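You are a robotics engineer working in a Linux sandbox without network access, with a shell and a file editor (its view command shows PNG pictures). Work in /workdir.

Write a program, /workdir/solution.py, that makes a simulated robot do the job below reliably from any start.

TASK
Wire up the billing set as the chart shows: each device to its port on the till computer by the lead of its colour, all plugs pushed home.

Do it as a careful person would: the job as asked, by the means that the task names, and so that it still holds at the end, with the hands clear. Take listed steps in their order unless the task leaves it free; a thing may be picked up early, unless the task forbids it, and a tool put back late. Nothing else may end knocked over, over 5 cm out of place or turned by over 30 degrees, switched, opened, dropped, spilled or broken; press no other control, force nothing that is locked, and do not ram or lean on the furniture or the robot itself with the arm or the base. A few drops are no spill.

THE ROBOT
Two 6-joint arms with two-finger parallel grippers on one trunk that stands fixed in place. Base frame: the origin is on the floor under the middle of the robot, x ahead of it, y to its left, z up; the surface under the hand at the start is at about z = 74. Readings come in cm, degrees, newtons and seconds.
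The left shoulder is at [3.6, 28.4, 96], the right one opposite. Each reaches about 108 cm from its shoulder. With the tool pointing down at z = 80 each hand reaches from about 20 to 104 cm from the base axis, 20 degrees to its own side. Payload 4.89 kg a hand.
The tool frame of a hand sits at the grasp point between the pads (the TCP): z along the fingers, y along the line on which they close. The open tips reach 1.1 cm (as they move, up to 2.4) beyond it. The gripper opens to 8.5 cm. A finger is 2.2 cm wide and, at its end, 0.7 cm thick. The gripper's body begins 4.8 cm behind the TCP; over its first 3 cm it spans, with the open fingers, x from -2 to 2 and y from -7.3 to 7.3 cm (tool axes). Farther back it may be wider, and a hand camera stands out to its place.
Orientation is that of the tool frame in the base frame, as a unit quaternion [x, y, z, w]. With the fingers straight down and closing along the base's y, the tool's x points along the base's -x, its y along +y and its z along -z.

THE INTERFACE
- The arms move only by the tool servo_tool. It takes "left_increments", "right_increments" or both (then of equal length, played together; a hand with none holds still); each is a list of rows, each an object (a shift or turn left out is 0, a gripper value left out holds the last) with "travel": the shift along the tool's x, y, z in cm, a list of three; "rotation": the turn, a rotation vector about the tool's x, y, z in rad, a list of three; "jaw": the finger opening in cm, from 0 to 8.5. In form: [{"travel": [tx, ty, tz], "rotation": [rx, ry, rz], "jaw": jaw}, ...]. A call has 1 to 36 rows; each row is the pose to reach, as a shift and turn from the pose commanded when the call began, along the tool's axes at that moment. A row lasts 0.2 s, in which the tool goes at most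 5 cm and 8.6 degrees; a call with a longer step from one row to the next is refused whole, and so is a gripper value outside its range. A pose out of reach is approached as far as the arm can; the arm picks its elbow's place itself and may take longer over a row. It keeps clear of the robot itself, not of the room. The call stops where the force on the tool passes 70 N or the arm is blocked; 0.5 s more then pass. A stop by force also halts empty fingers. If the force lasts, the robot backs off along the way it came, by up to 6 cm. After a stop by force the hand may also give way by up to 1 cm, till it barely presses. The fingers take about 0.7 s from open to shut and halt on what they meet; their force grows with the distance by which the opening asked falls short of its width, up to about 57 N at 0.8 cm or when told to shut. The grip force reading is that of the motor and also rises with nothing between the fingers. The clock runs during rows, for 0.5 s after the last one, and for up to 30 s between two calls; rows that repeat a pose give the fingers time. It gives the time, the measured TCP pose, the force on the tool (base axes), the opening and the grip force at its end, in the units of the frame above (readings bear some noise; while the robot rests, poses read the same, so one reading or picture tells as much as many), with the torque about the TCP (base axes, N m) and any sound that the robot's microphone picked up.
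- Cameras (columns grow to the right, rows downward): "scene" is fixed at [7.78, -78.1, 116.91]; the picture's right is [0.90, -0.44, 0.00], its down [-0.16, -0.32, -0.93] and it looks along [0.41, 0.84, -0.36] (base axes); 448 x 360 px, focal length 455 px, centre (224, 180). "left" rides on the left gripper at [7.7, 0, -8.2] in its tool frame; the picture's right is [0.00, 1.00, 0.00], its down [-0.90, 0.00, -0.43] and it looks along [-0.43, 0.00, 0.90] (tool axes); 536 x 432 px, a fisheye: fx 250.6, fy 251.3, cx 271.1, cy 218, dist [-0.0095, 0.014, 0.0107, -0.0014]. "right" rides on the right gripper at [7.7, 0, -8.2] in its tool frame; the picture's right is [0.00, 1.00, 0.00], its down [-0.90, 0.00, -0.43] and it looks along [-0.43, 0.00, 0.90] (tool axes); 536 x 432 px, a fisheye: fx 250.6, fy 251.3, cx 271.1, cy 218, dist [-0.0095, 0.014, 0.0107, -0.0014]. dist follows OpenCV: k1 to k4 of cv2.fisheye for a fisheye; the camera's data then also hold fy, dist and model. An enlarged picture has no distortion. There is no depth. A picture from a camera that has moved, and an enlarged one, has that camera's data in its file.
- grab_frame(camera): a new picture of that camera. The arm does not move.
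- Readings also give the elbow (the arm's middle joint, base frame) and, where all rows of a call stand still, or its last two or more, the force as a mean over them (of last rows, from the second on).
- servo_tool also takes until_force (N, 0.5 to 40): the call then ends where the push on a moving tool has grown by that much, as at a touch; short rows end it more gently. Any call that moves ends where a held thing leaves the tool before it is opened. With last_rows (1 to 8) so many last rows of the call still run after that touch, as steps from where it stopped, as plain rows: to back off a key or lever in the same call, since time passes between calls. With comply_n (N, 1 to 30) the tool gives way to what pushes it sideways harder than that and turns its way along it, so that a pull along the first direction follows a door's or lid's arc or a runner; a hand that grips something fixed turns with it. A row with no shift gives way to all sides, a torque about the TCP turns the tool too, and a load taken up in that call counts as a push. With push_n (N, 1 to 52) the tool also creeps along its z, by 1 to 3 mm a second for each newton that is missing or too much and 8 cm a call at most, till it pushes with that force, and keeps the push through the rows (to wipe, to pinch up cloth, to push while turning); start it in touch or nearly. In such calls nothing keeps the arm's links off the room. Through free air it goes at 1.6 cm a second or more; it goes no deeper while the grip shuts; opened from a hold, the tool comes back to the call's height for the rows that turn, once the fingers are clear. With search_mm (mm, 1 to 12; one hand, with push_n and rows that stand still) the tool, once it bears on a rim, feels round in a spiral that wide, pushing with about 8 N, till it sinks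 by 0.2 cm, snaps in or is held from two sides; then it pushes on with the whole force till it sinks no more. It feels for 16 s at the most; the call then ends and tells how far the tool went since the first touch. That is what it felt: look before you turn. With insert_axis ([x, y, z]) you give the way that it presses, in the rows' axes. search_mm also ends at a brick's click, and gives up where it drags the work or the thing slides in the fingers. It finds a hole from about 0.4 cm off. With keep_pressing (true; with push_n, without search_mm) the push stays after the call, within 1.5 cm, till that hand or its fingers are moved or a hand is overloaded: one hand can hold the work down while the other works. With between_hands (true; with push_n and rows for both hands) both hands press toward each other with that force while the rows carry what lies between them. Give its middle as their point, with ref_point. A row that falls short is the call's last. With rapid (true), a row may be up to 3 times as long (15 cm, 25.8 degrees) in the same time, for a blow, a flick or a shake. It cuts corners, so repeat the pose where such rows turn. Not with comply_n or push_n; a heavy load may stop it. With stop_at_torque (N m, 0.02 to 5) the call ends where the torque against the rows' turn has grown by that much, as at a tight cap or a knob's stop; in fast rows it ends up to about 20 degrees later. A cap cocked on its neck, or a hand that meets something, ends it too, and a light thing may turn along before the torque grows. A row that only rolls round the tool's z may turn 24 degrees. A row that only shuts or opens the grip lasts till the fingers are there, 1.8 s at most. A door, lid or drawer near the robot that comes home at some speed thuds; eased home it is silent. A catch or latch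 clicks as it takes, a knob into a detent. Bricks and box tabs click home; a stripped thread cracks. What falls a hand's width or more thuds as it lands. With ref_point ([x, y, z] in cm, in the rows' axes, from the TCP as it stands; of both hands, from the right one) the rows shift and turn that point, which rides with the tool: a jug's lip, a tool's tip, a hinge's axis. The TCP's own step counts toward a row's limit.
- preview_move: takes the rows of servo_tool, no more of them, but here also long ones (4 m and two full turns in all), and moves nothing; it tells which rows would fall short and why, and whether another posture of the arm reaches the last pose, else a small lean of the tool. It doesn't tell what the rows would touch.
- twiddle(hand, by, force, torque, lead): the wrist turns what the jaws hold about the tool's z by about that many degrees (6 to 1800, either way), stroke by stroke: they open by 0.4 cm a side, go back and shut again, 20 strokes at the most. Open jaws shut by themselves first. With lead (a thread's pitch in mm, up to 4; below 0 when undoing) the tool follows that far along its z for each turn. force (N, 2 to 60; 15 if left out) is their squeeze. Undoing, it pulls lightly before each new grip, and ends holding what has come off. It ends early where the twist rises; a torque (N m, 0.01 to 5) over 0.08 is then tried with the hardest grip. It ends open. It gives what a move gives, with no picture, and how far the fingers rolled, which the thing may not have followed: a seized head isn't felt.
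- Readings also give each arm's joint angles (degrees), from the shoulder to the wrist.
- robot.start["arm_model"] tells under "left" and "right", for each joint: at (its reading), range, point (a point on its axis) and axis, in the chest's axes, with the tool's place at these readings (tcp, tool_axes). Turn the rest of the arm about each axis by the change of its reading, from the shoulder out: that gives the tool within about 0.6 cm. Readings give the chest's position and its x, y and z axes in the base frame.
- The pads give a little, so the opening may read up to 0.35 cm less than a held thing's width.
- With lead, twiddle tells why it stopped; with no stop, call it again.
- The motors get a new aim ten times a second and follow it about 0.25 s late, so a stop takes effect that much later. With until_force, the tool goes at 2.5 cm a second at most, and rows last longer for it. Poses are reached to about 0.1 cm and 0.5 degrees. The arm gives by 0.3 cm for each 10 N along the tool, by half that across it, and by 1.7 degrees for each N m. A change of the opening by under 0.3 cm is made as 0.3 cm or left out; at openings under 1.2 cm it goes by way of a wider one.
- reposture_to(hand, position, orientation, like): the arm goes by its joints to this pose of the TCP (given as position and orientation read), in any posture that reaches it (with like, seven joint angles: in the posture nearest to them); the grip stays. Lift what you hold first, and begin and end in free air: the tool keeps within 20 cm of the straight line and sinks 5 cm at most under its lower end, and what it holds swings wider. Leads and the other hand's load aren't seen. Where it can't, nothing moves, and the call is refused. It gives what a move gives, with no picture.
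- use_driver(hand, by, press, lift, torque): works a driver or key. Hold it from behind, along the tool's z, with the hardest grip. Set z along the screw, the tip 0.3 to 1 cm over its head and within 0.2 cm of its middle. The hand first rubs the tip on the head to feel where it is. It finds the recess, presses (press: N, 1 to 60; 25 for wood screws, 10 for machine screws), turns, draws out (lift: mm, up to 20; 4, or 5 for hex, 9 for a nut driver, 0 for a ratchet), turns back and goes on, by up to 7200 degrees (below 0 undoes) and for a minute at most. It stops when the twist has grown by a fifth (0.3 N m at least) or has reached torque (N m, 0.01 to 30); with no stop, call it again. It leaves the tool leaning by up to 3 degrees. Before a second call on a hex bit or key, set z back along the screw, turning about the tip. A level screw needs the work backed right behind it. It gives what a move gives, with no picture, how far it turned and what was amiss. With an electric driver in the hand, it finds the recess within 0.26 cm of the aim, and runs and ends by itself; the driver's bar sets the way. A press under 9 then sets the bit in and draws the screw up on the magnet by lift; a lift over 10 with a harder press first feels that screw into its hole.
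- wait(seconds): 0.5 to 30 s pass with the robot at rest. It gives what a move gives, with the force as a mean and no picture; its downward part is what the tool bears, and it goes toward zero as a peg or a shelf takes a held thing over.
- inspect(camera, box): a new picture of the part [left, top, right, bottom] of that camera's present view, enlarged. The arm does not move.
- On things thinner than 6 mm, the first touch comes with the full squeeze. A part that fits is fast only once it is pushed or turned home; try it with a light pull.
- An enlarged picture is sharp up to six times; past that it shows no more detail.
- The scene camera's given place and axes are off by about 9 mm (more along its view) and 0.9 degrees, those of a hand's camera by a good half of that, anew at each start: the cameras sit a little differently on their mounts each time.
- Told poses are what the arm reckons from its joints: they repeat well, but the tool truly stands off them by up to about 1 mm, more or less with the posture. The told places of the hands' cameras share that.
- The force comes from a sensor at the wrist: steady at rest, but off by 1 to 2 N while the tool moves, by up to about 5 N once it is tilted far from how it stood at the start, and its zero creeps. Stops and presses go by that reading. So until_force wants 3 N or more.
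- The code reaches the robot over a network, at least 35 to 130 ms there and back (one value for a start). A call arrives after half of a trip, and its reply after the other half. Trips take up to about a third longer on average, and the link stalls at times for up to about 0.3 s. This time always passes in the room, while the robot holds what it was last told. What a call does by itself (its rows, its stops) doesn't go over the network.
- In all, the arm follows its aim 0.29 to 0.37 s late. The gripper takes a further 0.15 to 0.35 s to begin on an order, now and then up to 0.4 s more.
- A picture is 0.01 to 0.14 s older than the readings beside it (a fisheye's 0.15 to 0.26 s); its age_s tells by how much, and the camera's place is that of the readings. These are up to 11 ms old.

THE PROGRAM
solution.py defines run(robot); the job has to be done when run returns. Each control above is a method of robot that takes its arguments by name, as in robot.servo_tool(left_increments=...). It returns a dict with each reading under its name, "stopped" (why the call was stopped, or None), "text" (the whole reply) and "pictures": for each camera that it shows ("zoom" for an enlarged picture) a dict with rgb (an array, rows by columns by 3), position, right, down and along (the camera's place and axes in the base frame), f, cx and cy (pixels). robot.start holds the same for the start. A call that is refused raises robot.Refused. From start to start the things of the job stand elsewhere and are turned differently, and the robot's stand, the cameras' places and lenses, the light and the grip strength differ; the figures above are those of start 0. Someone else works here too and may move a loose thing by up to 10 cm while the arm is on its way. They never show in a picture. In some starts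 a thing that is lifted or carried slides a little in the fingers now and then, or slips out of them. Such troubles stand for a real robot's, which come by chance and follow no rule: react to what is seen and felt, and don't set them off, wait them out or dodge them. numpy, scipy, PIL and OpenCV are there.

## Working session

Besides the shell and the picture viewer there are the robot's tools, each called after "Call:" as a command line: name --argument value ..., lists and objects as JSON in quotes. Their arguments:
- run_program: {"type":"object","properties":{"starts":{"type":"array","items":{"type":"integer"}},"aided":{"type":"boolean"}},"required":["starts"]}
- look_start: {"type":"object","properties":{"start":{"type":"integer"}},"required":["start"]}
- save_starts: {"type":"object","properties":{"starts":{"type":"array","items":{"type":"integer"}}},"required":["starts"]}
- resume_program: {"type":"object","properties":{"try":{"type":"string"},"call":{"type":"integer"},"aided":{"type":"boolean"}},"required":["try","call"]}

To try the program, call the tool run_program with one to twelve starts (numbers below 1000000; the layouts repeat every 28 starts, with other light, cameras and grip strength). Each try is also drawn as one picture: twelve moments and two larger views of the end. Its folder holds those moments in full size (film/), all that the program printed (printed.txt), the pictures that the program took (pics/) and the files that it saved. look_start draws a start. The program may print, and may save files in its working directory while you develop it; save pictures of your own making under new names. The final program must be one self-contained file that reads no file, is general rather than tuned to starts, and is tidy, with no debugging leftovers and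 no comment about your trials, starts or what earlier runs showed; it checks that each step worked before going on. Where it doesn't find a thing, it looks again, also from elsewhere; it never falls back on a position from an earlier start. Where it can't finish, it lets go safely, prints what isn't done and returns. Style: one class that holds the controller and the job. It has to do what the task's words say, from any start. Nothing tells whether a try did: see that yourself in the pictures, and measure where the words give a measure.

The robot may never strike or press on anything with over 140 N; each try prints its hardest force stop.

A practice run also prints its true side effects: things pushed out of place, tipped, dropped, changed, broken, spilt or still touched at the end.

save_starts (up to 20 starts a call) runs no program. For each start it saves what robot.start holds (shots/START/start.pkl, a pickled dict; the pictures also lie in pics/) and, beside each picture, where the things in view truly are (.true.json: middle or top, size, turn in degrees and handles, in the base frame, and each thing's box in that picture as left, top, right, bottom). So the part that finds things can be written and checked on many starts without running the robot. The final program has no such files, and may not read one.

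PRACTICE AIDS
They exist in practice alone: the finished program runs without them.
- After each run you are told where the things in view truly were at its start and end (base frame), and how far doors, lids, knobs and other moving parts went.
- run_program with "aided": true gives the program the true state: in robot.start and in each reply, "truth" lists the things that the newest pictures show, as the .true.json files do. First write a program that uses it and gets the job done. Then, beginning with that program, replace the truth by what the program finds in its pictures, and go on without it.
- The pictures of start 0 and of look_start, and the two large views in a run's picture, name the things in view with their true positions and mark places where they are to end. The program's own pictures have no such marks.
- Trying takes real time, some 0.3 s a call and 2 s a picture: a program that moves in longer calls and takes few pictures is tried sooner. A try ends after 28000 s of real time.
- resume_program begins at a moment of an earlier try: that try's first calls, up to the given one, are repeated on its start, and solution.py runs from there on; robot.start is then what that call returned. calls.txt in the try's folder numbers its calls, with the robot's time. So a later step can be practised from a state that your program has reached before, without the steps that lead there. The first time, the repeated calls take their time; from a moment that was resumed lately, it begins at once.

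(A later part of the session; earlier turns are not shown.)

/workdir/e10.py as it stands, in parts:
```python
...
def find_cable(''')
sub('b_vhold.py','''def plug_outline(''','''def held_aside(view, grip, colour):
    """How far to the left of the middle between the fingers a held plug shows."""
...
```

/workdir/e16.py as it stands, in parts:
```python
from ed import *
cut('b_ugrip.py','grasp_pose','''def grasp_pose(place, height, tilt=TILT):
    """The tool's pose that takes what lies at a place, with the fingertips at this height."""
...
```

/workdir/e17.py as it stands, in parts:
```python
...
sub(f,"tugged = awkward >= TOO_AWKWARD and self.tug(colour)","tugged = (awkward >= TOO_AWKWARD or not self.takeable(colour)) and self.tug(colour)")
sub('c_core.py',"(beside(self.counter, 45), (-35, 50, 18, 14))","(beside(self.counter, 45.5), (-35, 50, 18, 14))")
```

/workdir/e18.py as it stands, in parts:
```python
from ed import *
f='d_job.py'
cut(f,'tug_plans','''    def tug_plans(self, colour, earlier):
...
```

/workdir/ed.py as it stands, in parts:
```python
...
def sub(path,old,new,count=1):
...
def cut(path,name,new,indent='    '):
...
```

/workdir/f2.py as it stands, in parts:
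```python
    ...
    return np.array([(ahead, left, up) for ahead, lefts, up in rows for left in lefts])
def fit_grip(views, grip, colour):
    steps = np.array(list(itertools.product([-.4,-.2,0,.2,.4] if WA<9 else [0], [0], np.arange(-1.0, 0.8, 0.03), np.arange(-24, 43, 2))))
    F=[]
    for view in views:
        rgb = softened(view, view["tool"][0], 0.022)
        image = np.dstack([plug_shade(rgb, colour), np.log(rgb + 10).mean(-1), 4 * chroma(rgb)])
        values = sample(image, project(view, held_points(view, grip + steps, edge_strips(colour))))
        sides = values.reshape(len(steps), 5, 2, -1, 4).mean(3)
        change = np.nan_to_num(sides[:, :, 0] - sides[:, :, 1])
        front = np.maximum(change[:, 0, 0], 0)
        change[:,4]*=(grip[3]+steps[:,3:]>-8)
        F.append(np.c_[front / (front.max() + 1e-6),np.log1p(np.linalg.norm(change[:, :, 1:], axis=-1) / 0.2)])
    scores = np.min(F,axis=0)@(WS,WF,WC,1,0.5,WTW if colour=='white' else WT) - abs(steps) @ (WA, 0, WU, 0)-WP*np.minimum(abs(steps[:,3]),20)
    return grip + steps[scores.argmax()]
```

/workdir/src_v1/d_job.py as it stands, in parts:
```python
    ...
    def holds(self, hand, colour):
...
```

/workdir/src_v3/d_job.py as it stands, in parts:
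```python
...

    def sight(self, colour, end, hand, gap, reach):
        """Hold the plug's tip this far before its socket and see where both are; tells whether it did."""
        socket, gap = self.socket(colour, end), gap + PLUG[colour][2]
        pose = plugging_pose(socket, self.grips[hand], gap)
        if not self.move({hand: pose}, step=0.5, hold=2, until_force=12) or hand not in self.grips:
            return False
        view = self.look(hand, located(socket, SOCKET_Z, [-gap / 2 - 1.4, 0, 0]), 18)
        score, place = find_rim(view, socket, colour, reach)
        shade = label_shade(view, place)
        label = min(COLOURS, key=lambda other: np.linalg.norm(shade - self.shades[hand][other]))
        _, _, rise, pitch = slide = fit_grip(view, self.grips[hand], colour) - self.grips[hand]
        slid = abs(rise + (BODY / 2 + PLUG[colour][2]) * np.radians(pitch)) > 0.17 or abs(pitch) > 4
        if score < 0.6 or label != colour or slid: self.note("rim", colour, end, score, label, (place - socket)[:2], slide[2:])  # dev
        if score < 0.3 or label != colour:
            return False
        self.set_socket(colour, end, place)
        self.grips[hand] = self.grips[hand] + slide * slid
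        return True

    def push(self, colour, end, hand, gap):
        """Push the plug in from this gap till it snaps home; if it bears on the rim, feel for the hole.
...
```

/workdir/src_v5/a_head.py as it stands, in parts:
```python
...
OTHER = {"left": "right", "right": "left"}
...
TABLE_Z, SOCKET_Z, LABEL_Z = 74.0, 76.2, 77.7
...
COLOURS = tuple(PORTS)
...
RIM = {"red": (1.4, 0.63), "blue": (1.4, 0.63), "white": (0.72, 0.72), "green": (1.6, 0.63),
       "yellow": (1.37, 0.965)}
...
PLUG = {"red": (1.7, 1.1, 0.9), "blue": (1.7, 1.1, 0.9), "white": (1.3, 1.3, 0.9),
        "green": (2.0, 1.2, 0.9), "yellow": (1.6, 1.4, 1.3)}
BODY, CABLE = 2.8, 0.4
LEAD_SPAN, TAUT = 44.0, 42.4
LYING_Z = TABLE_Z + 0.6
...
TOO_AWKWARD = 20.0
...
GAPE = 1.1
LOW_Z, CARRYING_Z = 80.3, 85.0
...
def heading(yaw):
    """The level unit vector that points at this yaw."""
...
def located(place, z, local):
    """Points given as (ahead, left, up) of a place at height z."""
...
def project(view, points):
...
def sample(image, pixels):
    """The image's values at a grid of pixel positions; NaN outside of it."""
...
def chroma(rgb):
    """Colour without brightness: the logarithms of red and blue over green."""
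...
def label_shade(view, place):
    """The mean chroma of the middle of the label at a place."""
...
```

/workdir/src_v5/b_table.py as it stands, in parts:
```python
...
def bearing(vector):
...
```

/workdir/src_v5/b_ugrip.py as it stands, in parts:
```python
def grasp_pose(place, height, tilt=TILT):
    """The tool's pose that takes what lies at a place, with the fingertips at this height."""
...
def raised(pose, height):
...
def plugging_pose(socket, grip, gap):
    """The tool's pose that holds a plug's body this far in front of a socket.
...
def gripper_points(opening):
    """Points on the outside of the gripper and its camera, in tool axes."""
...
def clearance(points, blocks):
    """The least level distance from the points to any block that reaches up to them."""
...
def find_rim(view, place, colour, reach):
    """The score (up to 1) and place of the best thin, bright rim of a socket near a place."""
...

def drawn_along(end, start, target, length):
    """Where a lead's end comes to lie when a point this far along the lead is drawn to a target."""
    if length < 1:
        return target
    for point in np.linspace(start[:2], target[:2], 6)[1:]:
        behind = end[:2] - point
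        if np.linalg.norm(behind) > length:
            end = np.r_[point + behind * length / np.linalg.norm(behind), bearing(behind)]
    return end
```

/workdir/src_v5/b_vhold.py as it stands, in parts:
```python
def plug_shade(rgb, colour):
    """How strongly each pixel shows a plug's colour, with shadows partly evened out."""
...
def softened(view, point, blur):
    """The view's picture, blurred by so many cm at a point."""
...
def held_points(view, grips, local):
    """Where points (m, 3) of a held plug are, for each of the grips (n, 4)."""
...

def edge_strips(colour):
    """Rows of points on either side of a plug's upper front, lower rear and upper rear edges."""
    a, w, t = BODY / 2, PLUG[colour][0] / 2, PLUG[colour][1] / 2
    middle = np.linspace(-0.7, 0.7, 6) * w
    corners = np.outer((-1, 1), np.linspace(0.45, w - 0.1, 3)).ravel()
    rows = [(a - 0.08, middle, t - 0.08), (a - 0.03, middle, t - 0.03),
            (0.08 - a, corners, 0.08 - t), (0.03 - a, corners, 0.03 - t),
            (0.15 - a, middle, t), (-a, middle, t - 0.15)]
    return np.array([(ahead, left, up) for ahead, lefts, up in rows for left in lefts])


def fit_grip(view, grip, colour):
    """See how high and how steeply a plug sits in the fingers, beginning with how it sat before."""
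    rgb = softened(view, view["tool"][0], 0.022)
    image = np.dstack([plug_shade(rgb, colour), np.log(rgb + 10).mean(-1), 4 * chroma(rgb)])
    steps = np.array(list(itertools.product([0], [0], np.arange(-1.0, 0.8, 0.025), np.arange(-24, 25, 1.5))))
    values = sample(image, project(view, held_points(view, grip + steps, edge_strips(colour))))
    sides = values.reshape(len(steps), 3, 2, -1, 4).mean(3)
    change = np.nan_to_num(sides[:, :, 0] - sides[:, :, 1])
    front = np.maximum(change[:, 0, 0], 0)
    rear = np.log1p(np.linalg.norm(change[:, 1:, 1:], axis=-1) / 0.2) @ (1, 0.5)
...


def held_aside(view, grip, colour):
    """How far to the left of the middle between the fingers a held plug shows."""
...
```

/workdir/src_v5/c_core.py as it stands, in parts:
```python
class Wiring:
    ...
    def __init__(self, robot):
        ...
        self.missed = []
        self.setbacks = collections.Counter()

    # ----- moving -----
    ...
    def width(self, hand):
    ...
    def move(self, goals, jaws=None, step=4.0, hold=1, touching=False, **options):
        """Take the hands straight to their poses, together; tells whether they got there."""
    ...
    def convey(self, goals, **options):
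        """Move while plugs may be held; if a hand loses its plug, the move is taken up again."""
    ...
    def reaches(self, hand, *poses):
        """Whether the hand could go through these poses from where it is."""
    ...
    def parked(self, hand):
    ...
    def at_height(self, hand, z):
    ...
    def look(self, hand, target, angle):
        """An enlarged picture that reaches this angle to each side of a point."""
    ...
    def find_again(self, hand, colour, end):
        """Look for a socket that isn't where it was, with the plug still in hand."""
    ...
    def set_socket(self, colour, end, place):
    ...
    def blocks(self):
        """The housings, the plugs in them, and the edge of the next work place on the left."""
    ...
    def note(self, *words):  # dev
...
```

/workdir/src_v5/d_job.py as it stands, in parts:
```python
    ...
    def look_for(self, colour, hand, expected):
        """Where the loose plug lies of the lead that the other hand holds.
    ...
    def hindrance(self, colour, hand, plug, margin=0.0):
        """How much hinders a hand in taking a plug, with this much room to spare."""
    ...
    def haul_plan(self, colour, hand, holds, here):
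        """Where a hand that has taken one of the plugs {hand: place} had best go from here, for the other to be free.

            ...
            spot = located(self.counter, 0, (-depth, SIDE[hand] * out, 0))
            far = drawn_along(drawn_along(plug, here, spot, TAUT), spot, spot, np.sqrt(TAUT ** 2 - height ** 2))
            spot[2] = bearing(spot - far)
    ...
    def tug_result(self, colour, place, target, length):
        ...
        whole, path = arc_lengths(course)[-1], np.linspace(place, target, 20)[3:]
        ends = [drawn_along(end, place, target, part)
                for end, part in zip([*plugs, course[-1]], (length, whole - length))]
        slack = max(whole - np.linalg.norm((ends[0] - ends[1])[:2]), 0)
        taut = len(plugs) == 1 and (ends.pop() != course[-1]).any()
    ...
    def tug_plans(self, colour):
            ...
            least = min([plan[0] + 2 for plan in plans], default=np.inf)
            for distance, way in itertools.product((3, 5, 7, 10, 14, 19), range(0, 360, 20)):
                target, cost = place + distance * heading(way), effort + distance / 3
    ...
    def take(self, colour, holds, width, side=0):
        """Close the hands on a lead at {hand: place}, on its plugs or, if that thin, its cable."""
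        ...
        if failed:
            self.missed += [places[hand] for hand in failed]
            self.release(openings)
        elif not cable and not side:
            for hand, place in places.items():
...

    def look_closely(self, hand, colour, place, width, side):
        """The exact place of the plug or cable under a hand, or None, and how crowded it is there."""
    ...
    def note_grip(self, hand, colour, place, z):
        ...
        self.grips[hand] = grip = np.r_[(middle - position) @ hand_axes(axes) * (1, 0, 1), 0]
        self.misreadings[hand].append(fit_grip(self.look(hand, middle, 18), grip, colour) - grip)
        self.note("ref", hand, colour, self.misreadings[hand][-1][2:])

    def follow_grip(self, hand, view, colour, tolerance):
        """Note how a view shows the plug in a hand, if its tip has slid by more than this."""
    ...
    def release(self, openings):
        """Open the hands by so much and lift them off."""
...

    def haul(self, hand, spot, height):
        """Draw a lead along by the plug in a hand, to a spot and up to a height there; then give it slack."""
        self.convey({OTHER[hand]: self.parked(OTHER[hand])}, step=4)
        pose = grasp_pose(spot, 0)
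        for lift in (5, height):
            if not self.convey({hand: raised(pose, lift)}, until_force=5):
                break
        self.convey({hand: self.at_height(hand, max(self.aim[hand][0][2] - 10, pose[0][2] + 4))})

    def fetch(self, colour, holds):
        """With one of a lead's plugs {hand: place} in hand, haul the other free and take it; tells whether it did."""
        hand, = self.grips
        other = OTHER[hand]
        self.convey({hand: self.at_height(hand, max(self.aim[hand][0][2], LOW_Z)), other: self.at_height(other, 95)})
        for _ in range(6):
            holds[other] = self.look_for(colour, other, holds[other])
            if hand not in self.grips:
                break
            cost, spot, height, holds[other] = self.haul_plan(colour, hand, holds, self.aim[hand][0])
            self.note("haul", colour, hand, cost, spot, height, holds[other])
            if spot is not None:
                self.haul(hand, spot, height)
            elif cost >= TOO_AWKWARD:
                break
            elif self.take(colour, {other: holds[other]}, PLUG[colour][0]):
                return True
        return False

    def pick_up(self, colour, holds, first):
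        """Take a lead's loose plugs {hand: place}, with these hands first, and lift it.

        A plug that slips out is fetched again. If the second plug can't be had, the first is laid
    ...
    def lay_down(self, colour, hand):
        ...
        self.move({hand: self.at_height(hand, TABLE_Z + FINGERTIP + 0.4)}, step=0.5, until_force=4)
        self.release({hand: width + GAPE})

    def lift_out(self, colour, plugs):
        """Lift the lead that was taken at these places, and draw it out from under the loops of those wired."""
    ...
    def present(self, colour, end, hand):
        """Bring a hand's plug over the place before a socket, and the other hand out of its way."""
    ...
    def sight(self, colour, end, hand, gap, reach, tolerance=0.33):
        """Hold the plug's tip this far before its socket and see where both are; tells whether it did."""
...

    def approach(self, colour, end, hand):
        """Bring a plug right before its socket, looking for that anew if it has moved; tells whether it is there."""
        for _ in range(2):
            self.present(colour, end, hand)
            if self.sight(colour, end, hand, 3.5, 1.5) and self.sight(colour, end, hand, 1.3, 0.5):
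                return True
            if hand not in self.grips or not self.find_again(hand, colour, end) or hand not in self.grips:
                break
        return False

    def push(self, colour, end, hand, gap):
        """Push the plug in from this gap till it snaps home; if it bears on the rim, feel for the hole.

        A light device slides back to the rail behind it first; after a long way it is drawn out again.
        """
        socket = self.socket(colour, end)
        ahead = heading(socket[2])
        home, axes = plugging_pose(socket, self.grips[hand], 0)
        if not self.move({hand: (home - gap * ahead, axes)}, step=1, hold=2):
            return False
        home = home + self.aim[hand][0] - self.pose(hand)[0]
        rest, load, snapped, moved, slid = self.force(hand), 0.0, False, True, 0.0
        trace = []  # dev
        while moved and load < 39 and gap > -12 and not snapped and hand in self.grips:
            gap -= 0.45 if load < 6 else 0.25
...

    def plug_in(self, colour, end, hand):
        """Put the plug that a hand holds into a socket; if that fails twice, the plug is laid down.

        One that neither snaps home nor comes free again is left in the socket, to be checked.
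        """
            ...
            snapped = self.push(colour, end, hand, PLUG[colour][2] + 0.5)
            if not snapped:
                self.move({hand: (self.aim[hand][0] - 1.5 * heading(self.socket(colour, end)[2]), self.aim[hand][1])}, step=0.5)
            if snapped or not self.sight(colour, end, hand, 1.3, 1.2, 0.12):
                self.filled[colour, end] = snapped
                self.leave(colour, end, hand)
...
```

```bash
cd /workdir && cat > e1.py <<'EOF'
from ed import *
# haul
sub('d_job.py',"far = drawn_along(drawn_along(plug, here, spot, TAUT), spot, spot, np.sqrt(TAUT ** 2 - height ** 2))",
 "far = drawn_along(drawn_along(plug, here, spot, LEAD_SPAN), spot, spot, np.sqrt(LEAD_SPAN ** 2 - height ** 2))")
cut('d_job.py','haul','''    def haul(self, hand, spot, height):
        """Draw a lead along by the plug in a hand, to a spot and up to a height there.

        From high up the hand comes down a little again, for the other plug to lie flat.
        """
        self.convey({OTHER[hand]: self.parked(OTHER[hand])}, step=4)
        pose = grasp_pose(spot, 0)
        for lift in (5, height):
            if not self.convey({hand: raised(pose, lift)}, until_force=5):
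                break
        if self.aim[hand][0][2] > pose[0][2] + 22:
            self.convey({hand: raised(self.aim[hand], -9)})
''')
cut('d_job.py','fetch','''    def fetch(self, colour, holds):
        """With one of a lead's plugs {hand: place} in hand, haul the other free and take it; tells whether it did."""
        hand, = self.grips
        other, before = OTHER[hand], None
        self.convey({hand: self.at_height(hand, max(self.aim[hand][0][2], LOW_Z)), other: self.at_height(other, 95)})
        for _ in range(6):
            plug = holds[other] = self.look_for(colour, other, holds[other])
            if hand not in self.grips:
                break
            if before is not None and np.linalg.norm((plug - before)[:2]) < 0.7 and self.hindrance(colour, other, plug) >= TOO_AWKWARD:
                self.missed.append(plug)
            cost, spot, height, holds[other] = self.haul_plan(colour, hand, holds, self.aim[hand][0])
            self.note("haul", colour, hand, cost, spot, height, holds[other])
            if spot is not None:
                self.haul(hand, spot, height)
            elif cost >= TOO_AWKWARD:
                break
            elif self.take(colour, {other: plug}, PLUG[colour][0]):
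                return True
            before = plug
        return False
''')
# grip fit
cut('b_vhold.py','edge_strips','''def edge_strips(colour):
    """Rows of points on either side of five edges of a plug.

    These are its upper front edge in the middle and at the corners, its lower and upper rear
    edges, and the end of its metal tip.
    """
    a, w, t = BODY / 2, PLUG[colour][0] / 2, PLUG[colour][1] / 2
    tip, top = a + PLUG[colour][2], 0.05 if colour == "white" else RIM[colour][1] / 2 - 0.15
    middle = np.linspace(-0.7, 0.7, 6) * w
    corners = np.outer((-1, 1), np.linspace(w - 0.2, w - 0.1, 3)).ravel()
    flanks = np.outer((-1, 1), np.linspace(0.45, w - 0.1, 3)).ravel()
    metal = np.linspace(-1, 1, 6) * (RIM[colour][0] / 2 - 0.25)
    rows = [(a - 0.1, middle, t - 0.1), (a - 0.02, middle, t - 0.02),
            (a - 0.1, corners, t - 0.1), (a - 0.02, corners, t - 0.02),
            (0.08 - a, flanks, 0.08 - t), (0.03 - a, flanks, 0.03 - t),
            (0.15 - a, middle, t), (-a, middle, t - 0.15),
            (tip - 0.1, metal, top - 0.03), (tip, metal, top + 0.03)]
    return np.array([(ahead, left, up) for ahead, lefts, up in rows for left in lefts])
''',indent='')
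cut('b_vhold.py','fit_grip','''def fit_grip(views, grip, colour):
    """See how high and how steeply a plug sits in the fingers, beginning with how it sat before.

    Only edges that show in all of the views count, so that the background doesn't mislead.
    """
    steps = np.array(list(itertools.product([0], [0], np.arange(-1.0, 0.8, 0.03), np.arange(-24, 43, 2))))
    signs = []
    for view in views:
        rgb = softened(view, view["tool"][0], 0.022)
        image = np.dstack([plug_shade(rgb, colour), np.log(rgb + 10).mean(-1), 4 * chroma(rgb)])
        values = sample(image, project(view, held_points(view, grip + steps, edge_strips(colour))))
        sides = values.reshape(len(steps), 5, 2, -1, 4).mean(3)
        change = np.nan_to_num(sides[:, :, 0] - sides[:, :, 1])
        change[grip[3] + steps[:, 3] <= -8, 4] = 0
        front = np.maximum(change[:, 0, 0], 0)
        edges = np.log1p(np.linalg.norm(change[:, :, 1:], axis=-1) / 0.2)
        signs.append(np.c_[front / (front.max() + 1e-6), edges])
    scores = np.min(signs, axis=0) @ (1.5, 0.5, 0.7, 1, 0.5, 0.3 if colour == "white" else 0.5)
    scores -= np.minimum(abs(steps), 20) @ (0, 0, 0.5, 0.04)
    return grip + steps[scores.argmax()]
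''',indent='')
sub('d_job.py',"fit_grip(self.look(hand, middle, 18), grip, colour)","fit_grip([self.look(hand, middle, 18)], grip, colour)")
cut('d_job.py','follow_grip','''    def follow_grip(self, hand, views, colour, tolerance):
        """Note how the views show the plug in a hand, if its tip has slid by more than this."""
        expected = self.grips[hand] * (1, 0, 1, 1) + np.median(self.misreadings[hand], axis=0)
        seen = fit_grip(views, expected, colour)
        _, _, rise, pitch = seen - expected
        slid = abs(rise + (BODY / 2 + PLUG[colour][2]) * np.radians(pitch)) > tolerance or abs(pitch) > 40 * tolerance
        if slid:
            self.grips[hand] = self.grips[hand] + seen - expected
        self.grips[hand][1] = 0.7 * np.mean([held_aside(view, seen, colour) for view in views])
        self.note("SLID" if slid else "grip", hand, colour, (seen - expected)[2:], self.grips[hand][1])  # dev
''')
cut('d_job.py','sight','''    def sight(self, colour, end, hand, gap, reach):
        """Hold the plug's tip this far before its socket and look for that within reach.

        Gives the view (None if the hand didn't get there) and whether it shows the socket.
        """
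        socket, gap = self.socket(colour, end), gap + PLUG[colour][2]
        if hand in self.grips:
            self.move({hand: plugging_pose(socket, self.grips[hand], gap)}, step=0.5, hold=2, until_force=12)
        if hand not in self.grips or self.reading["stopped"]:
            return None, False
        view = self.look(hand, located(socket, SOCKET_Z, [-gap / 2 - 1.4, 0, 0]), 18)
        score, place = find_rim(view, socket, colour, reach)
        shade = label_shade(view, place)
        label = min(COLOURS, key=lambda other: np.linalg.norm(shade - self.shades[hand][other]))
        self.note("RIM" if score < 0.6 or label != colour else "rim", colour, end, score, label, (place - socket)[:2])  # dev
        found = score > 0.3 and label == colour
        if found:
            self.set_socket(colour, end, place)
        return view, found
''')
cut('d_job.py','approach','''    def approach(self, colour, end, hand):
        """Bring a plug right before its socket, looking for that anew if it has moved; tells whether it is there."""
        for _ in range(2):
            self.present(colour, end, hand)
            far, found = self.sight(colour, end, hand, 3.5, 1.5)
            near = self.sight(colour, end, hand, 1.3, 0.5)[0] if found else None
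            if near:
                self.follow_grip(hand, [far, near], colour, 0.22)
                return True
            if hand not in self.grips or not self.find_again(hand, colour, end) or hand not in self.grips:
                break
        return False

    def back_off(self, colour, end, hand):
        """Draw a plug back from its socket and see anew where both are; tells whether it came free."""
        position, axes = self.aim[hand]
        self.move({hand: (position - 1.5 * heading(self.socket(colour, end)[2]), axes)}, step=0.5)
        near, found = self.sight(colour, end, hand, 1.3, 1.2)
        far, again = self.sight(colour, end, hand, 2.8, 0.5 if found else 1.2) if near else (None, False)
        if far and (found or again):
            self.follow_grip(hand, [far, near], colour, 0.12)
            return True
        return False
''')
sub('d_job.py','''            if not snapped:
                self.move({hand: (self.aim[hand][0] - 1.5 * heading(self.socket(colour, end)[2]), self.aim[hand][1])}, step=0.5)
            if snapped or not self.sight(colour, end, hand, 1.3, 1.2, 0.12):
''','''            if snapped or not self.back_off(colour, end, hand):
''')
sub('d_job.py',"        self.release({hand: width + GAPE})\n\n    def lift_out","        self.release({hand: width + 0.4})\n\n    def lift_out")
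sub('d_job.py',"0.8})\n\n\n    def plug_in","0.8})\n\n    def plug_in")
# plug on its side
sub('d_job.py','''            self.missed += [places[hand] for hand in failed]
            self.release(openings)
''','''            on_edge = [hand for hand in failed if not cable and not side and abs(self.width(hand) - PLUG[colour][1]) < 0.12]
            self.missed += [places[hand] for hand in failed if hand not in on_edge]
            for hand in on_edge:
                self.turn_over(colour, hand, places[hand])
            self.release(openings)
''')
sub('d_job.py','''    def look_closely(''','''    def turn_over(self, colour, hand, place):
        """Tip a plug that was taken as it lay on its side over to where there is room, and let go of it."""
        upright, middle = raised(self.aim[hand], 2.2), located(place, LYING_Z + 2.2, [0, 0, 0])
        self.rolls[colour] += 1
        for roll in (60, -60)[::(-1) ** self.rolls[colour]]:
            turn = Rotation.from_rotvec(np.radians(roll) * heading(place[2])).as_matrix()
            position, axes = middle + turn @ (upright[0] - middle), turn @ upright[1]
            if (clearance(position + gripper_points(2.5) @ axes.T, self.blocks()) > 1
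                    and self.reaches(hand, upright, (position, axes))):
                self.note("TURN OVER", colour, hand, roll)
                self.move({hand: upright}, step=1, hold=0)
                self.move({hand: (position, axes)}, step=0.5, until_force=8)
                self.move({hand: self.aim[hand]}, {hand: PLUG[colour][0] + 0.8}, hold=3, touching=True)
                self.move({hand: (self.aim[hand][0] - 3 * self.aim[hand][1][:, 2], self.aim[hand][1])}, step=1, hold=0)
                self.move({hand: raised(upright, 4)}, step=1)
                return
        self.missed.append(place)

    def look_closely(''')
sub('c_core.py',"        self.setbacks = collections.Counter()\n","        self.setbacks, self.rolls = collections.Counter(), collections.Counter()\n")
# pushing model for tugs
sub('b_ugrip.py','''def drawn_along(end, start, target, length):
    """Where a lead's end comes to lie when a point this far along the lead is drawn to a target."""
    if length < 1:
        return target
    for point in np.linspace(start[:2], target[:2], 6)[1:]:
        behind = end[:2] - point
        if np.linalg.norm(behind) > length:
            end = np.r_[point + behind * length / np.linalg.norm(behind), bearing(behind)]
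    return end''','''def drawn_along(end, start, target, length, give=np.inf):
    """Where a lead's end comes to lie when a point this far along the lead is drawn to a target.

    The end is pushed away if that point comes nearer to it by more than the stiff cable gives.
    """
    if length < 1:
        return target
    least = np.linalg.norm((end - start)[:2]) - give
    for point in np.linspace(start[:2], target[:2], 6)[1:]:
        behind = end[:2] - point
        distance = max(np.linalg.norm(behind), 1e-6)
        if not least <= distance <= length:
            end = np.r_[point + behind * min(max(distance, least), length) / distance, bearing(behind)]
    return end''')
sub('d_job.py','''        ends = [drawn_along(end, place, target, part)
                for end, part in zip([*plugs, course[-1]], (length, whole - length))]
''','''        ends = [drawn_along(end, place, target, part, give) for end, part, give in
                zip([*plugs, course[-1]], (length, whole - length), (2, 2 if len(plugs) == 2 else np.inf))]
''')
sub('d_job.py',"(3, 5, 7, 10, 14, 19)","(3, 5, 7, 10, 14, 19, 25)")
EOF
python3 e1.py && ./mk.sh && cat sim.py | head -80; cat sq.py
```

```text
exec(open('pl.py').read().split("if __name__")[0])
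from multiprocessing import Pool
D=pickle.load(open('layouts.pkl','rb'))
def one(n):
    o=Off.__new__(Off); o.__dict__.update(D[n][0]); im=D[n][1].copy(); o.decide(im,16)
    return f"{n}: {' '.join(o.seq)} ({o.T:.0f}s)",im,o.out
ns=[int(x) for x in sys.argv[1].split(',')] if sys.argv[1]!='all' else range(28)
with Pool(2) as p: R=p.map(one,ns,1)
for t,_,out in R: print(t,*(out if '-v' in sys.argv else []))
mont([r[1] for r in R],'view/a.png',int(sys.argv[2]) if len(sys.argv)>2 else 4,float(sys.argv[3]) if len(sys.argv)>3 else .55)
import glob,re,sys
for r in sorted(sum((glob.glob('runs/'+p) for p in sys.argv[1:]),[]),key=lambda r:(int(r.split('start')[-1])%28,r)):
    done=set(); seq=[]
    for l in open(r+'/log.txt'):
        w=l.split()
        if len(w)<3: continue
        if w[2]=='lift':
            cov=re.findall(r'[a-z]+',' '.join(w[4:]).split(')')[0]); cov=[c for c in cov if c in('red','blue','white','green','yellow')]
            seq.append(w[3][0].upper()+''.join(('v' if c in done else '^')+c[0] for c in cov)+(w[-1][:3] if w[-1][0] in '123456789' else '')); done.add(w[3])
        elif w[2]=='haul': seq.append('h' if 'None' not in l else '.' if float(w[5])<20 else 'x')
        elif w[2]=='look' and '()' in l: seq.append('?')
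        elif w[2]=='SHORT': seq.append('short:'+w[3]+'@'+w[0][1:])
        elif w[2]=='tug': seq.append('T'+w[3][0]+('~' if ' 0.40 ' in l else '/' if re.search(r'0 -?1 \[',l) else '')+'@'+w[0][1:])
        elif w[2] in('LAY','NOT','NO','LOST','CHECK','PUSH','CRASH','SLID'): seq.append(w[2].lower()+'@'+w[0][1:])
        elif w[2]=='grasp' and '()' not in l: seq.append('miss@'+w[0][1:])
        elif w[2]=='END': seq.append('='+w[3])
    n=int(r.split('start')[-1]); print(f'{r[5:8]}:{n}({n%28})',' '.join(seq)[:330])
```

```bash
cd /workdir && cat > e2.py <<'EOF'
from ed import *
sub('d_job.py','''            near = self.sight(colour, end, hand, 1.3, 0.5)[0] if found else None
            if near:
                self.follow_grip(hand, [far, near], colour, 0.22)
                return True
''','''            near, found = self.sight(colour, end, hand, 1.3, 0.5) if found else (None, False)
            if near and (self.follow_grip(hand, [far, near], colour, 0.22) or found):
                return True
''')
sub('d_job.py','''"""Note how the views show the plug in a hand, if its tip has slid by more than this."""''','''"""Tell whether the tip of the plug in a hand has slid by more than this, and note how it sits then."""''')
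sub('d_job.py','''self.grips[hand][1])  # dev
''','''self.grips[hand][1])  # dev
        return slid
''')
EOF
python3 e2.py && ./mk.sh && time python3 sim.py all 2>&1 | tail -30
```

```text
0: G B W3~2.8 Y4[r 23,-25 h30 pull11>21,7] R (0s)
1: G B W8[r 8,-31 h5 pull11>15,12]~2.8 Y4[r 23,-19 h5 pull6>23,25] R3[l 23,19 h5 pull5>23,-25] (0s)
2: B5[l 26,25 h27 pull10>8,-5] G6[l 14,25 h5 pull6>4,-17]~2.6 W5[r 11,-31 h30 pull13>16,1] Y R (0s)
3: G W B10[l 20,28 h17 pull5>5,-10]~3.6 Y R4[l 20,16 h24 pull11>24,-21] (0s)
4: Tg~5 B5^[l 26,28 h27 pull11>7,-1] Y1 G7[l 17,28 h12 pull1>26,-13]~2.6 W7[r 23,-37 h17 pull12>19,3] R (3s)
5: G4[l 8,16 h12 pull5>7,-26] B4[r 8,-25 h5 pull6>6,19] W7[r 17,-25 h5 pull7>14,19]~2.8 Y14[r 11,-31 h5 pull11>18,12]~5.4 R5[l 11,25 h5 pull12>23,-17] (0s)
6: G4[r 8,-25 h24 pull8>6,12] B10[l 20,31 h30 pull19>9,1] W3~2.8 Y R (0s)
7: G B6[l 14,28 h21 pull6>13,-11]~2.6 W3~2.8 R1 Y3[r 23,-19 h12 pull5>25,23] (0s)
8: Y3[r 8,-25 h5 pull5>4,19] B5[l 17,28 h30 pull16>9,-3] G9[r 23,-37 h21 pull15>8,-1] W7[r 20,-37 h17 pull12>19,4] R (0s)
9: G B5[l 11,25 h5 pull2>4,-18] W3~2.8 Y R (0s)
10: B G7[r 20,-31 h30 pull19>7,-1] W3~2.8 Y7[r 26,-28 h30 pull22>21,4] R3[r 17,-31 h5 pull5>25,12] (0s)
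11: Tb~10 G^^ B5[l 11,31 h30 pull11>17,-1] W5[l 8,22 h5 pull0>14,-21]~2.8 Y7[r 26,-28 h30 pull22>20,4] R (2s)
12: B1 G6[l 11,25 h5 pull6>5,-18]~2.6 Y10[r 17,-37 h21 pull21>19,2] W4~3.8 R3[l 23,19 h5 pull6>24,-25] (0s)
13: B G6[r 11,-34 h30 pull18>9,-2] Tw~7 W9[l 11,31 h17 pull6>16,-9]~2.8 Y3[r 26,-37 h5 pull8>21,6] R (5s)
14: G Tb~12 B5[l 20,31 h30 pull14>7,2] W3~2.8 Y R (5s)
15: B6[r 26,-19 h24 pull17>10,14] G3~2.6 W3~2.8 Y9[r 17,-25 h5 pull8>14,19]~4.4 R (0s)
16: G4[l 20,16 h12 pull7>6,-24] B W3~2.8 Y R3[l 23,16 h21 pull5>26,-23] (0s)
17: Tb/6 W1 B2~1.8 G7[l 8,19 h5 pull5>12,-25]~3.6 R1 Y3[r 17,-19 h12 pull5>23,23] (2s)
18: Tb/6 B G3~2.6 W3~2.8 Y R (1s)
19: B6[r 20,-16 h5 pull0>7,26] G3~2.6 W4~2.8 Y8[r 17,-25 h5 pull7>15,19]~4.4 R4[l 14,28 h5 pull8>25,-14] (0s)
20: G B6[l 11,31 h12 pull6>10,-11]~2.6 W3~2.8 Y R2[r 23,-25 h5 pull0>28,18] (0s)
21: B G3~2.6 W5[r 20,-31 h27 pull15>18,4] Y R (0s)
22: G1 B6[l 17,31 h5 pull6>7,-11]~2.6 W3~2.8 Y R (0s)
23: G Y Tb~16 W Tb~19 B4[r 8,-19 h5 pull0>9,11] R (9s)
24: Tg/5 B3[l 20,28 h17 pull5>6,-10] G3~2.6 W8[r 26,-37 h17 pull17>18,3] R5[r 17,-28 h30 pull12>19,4] Y3[r 17,-22 h5 pull5>23,21] (3s)
25: G3[l 8,19 h12 pull5>8,-23] B3[l 14,22 h12 pull5>13,-20] Y W4~3.8 R (0s)
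26: B1 G3~2.6 W3~2.8 Y R (0s)
27: G3[r 8,-25 h12 pull6>5,17] B1 W3~2.8 R6[r 8,-19 h24 pull7>15,17]~1.8 Y4[r 23,-31 h24 pull10>21,6] (0s)
real	1m7.910s
user	2m10.675s
sys	0m0.985s
```

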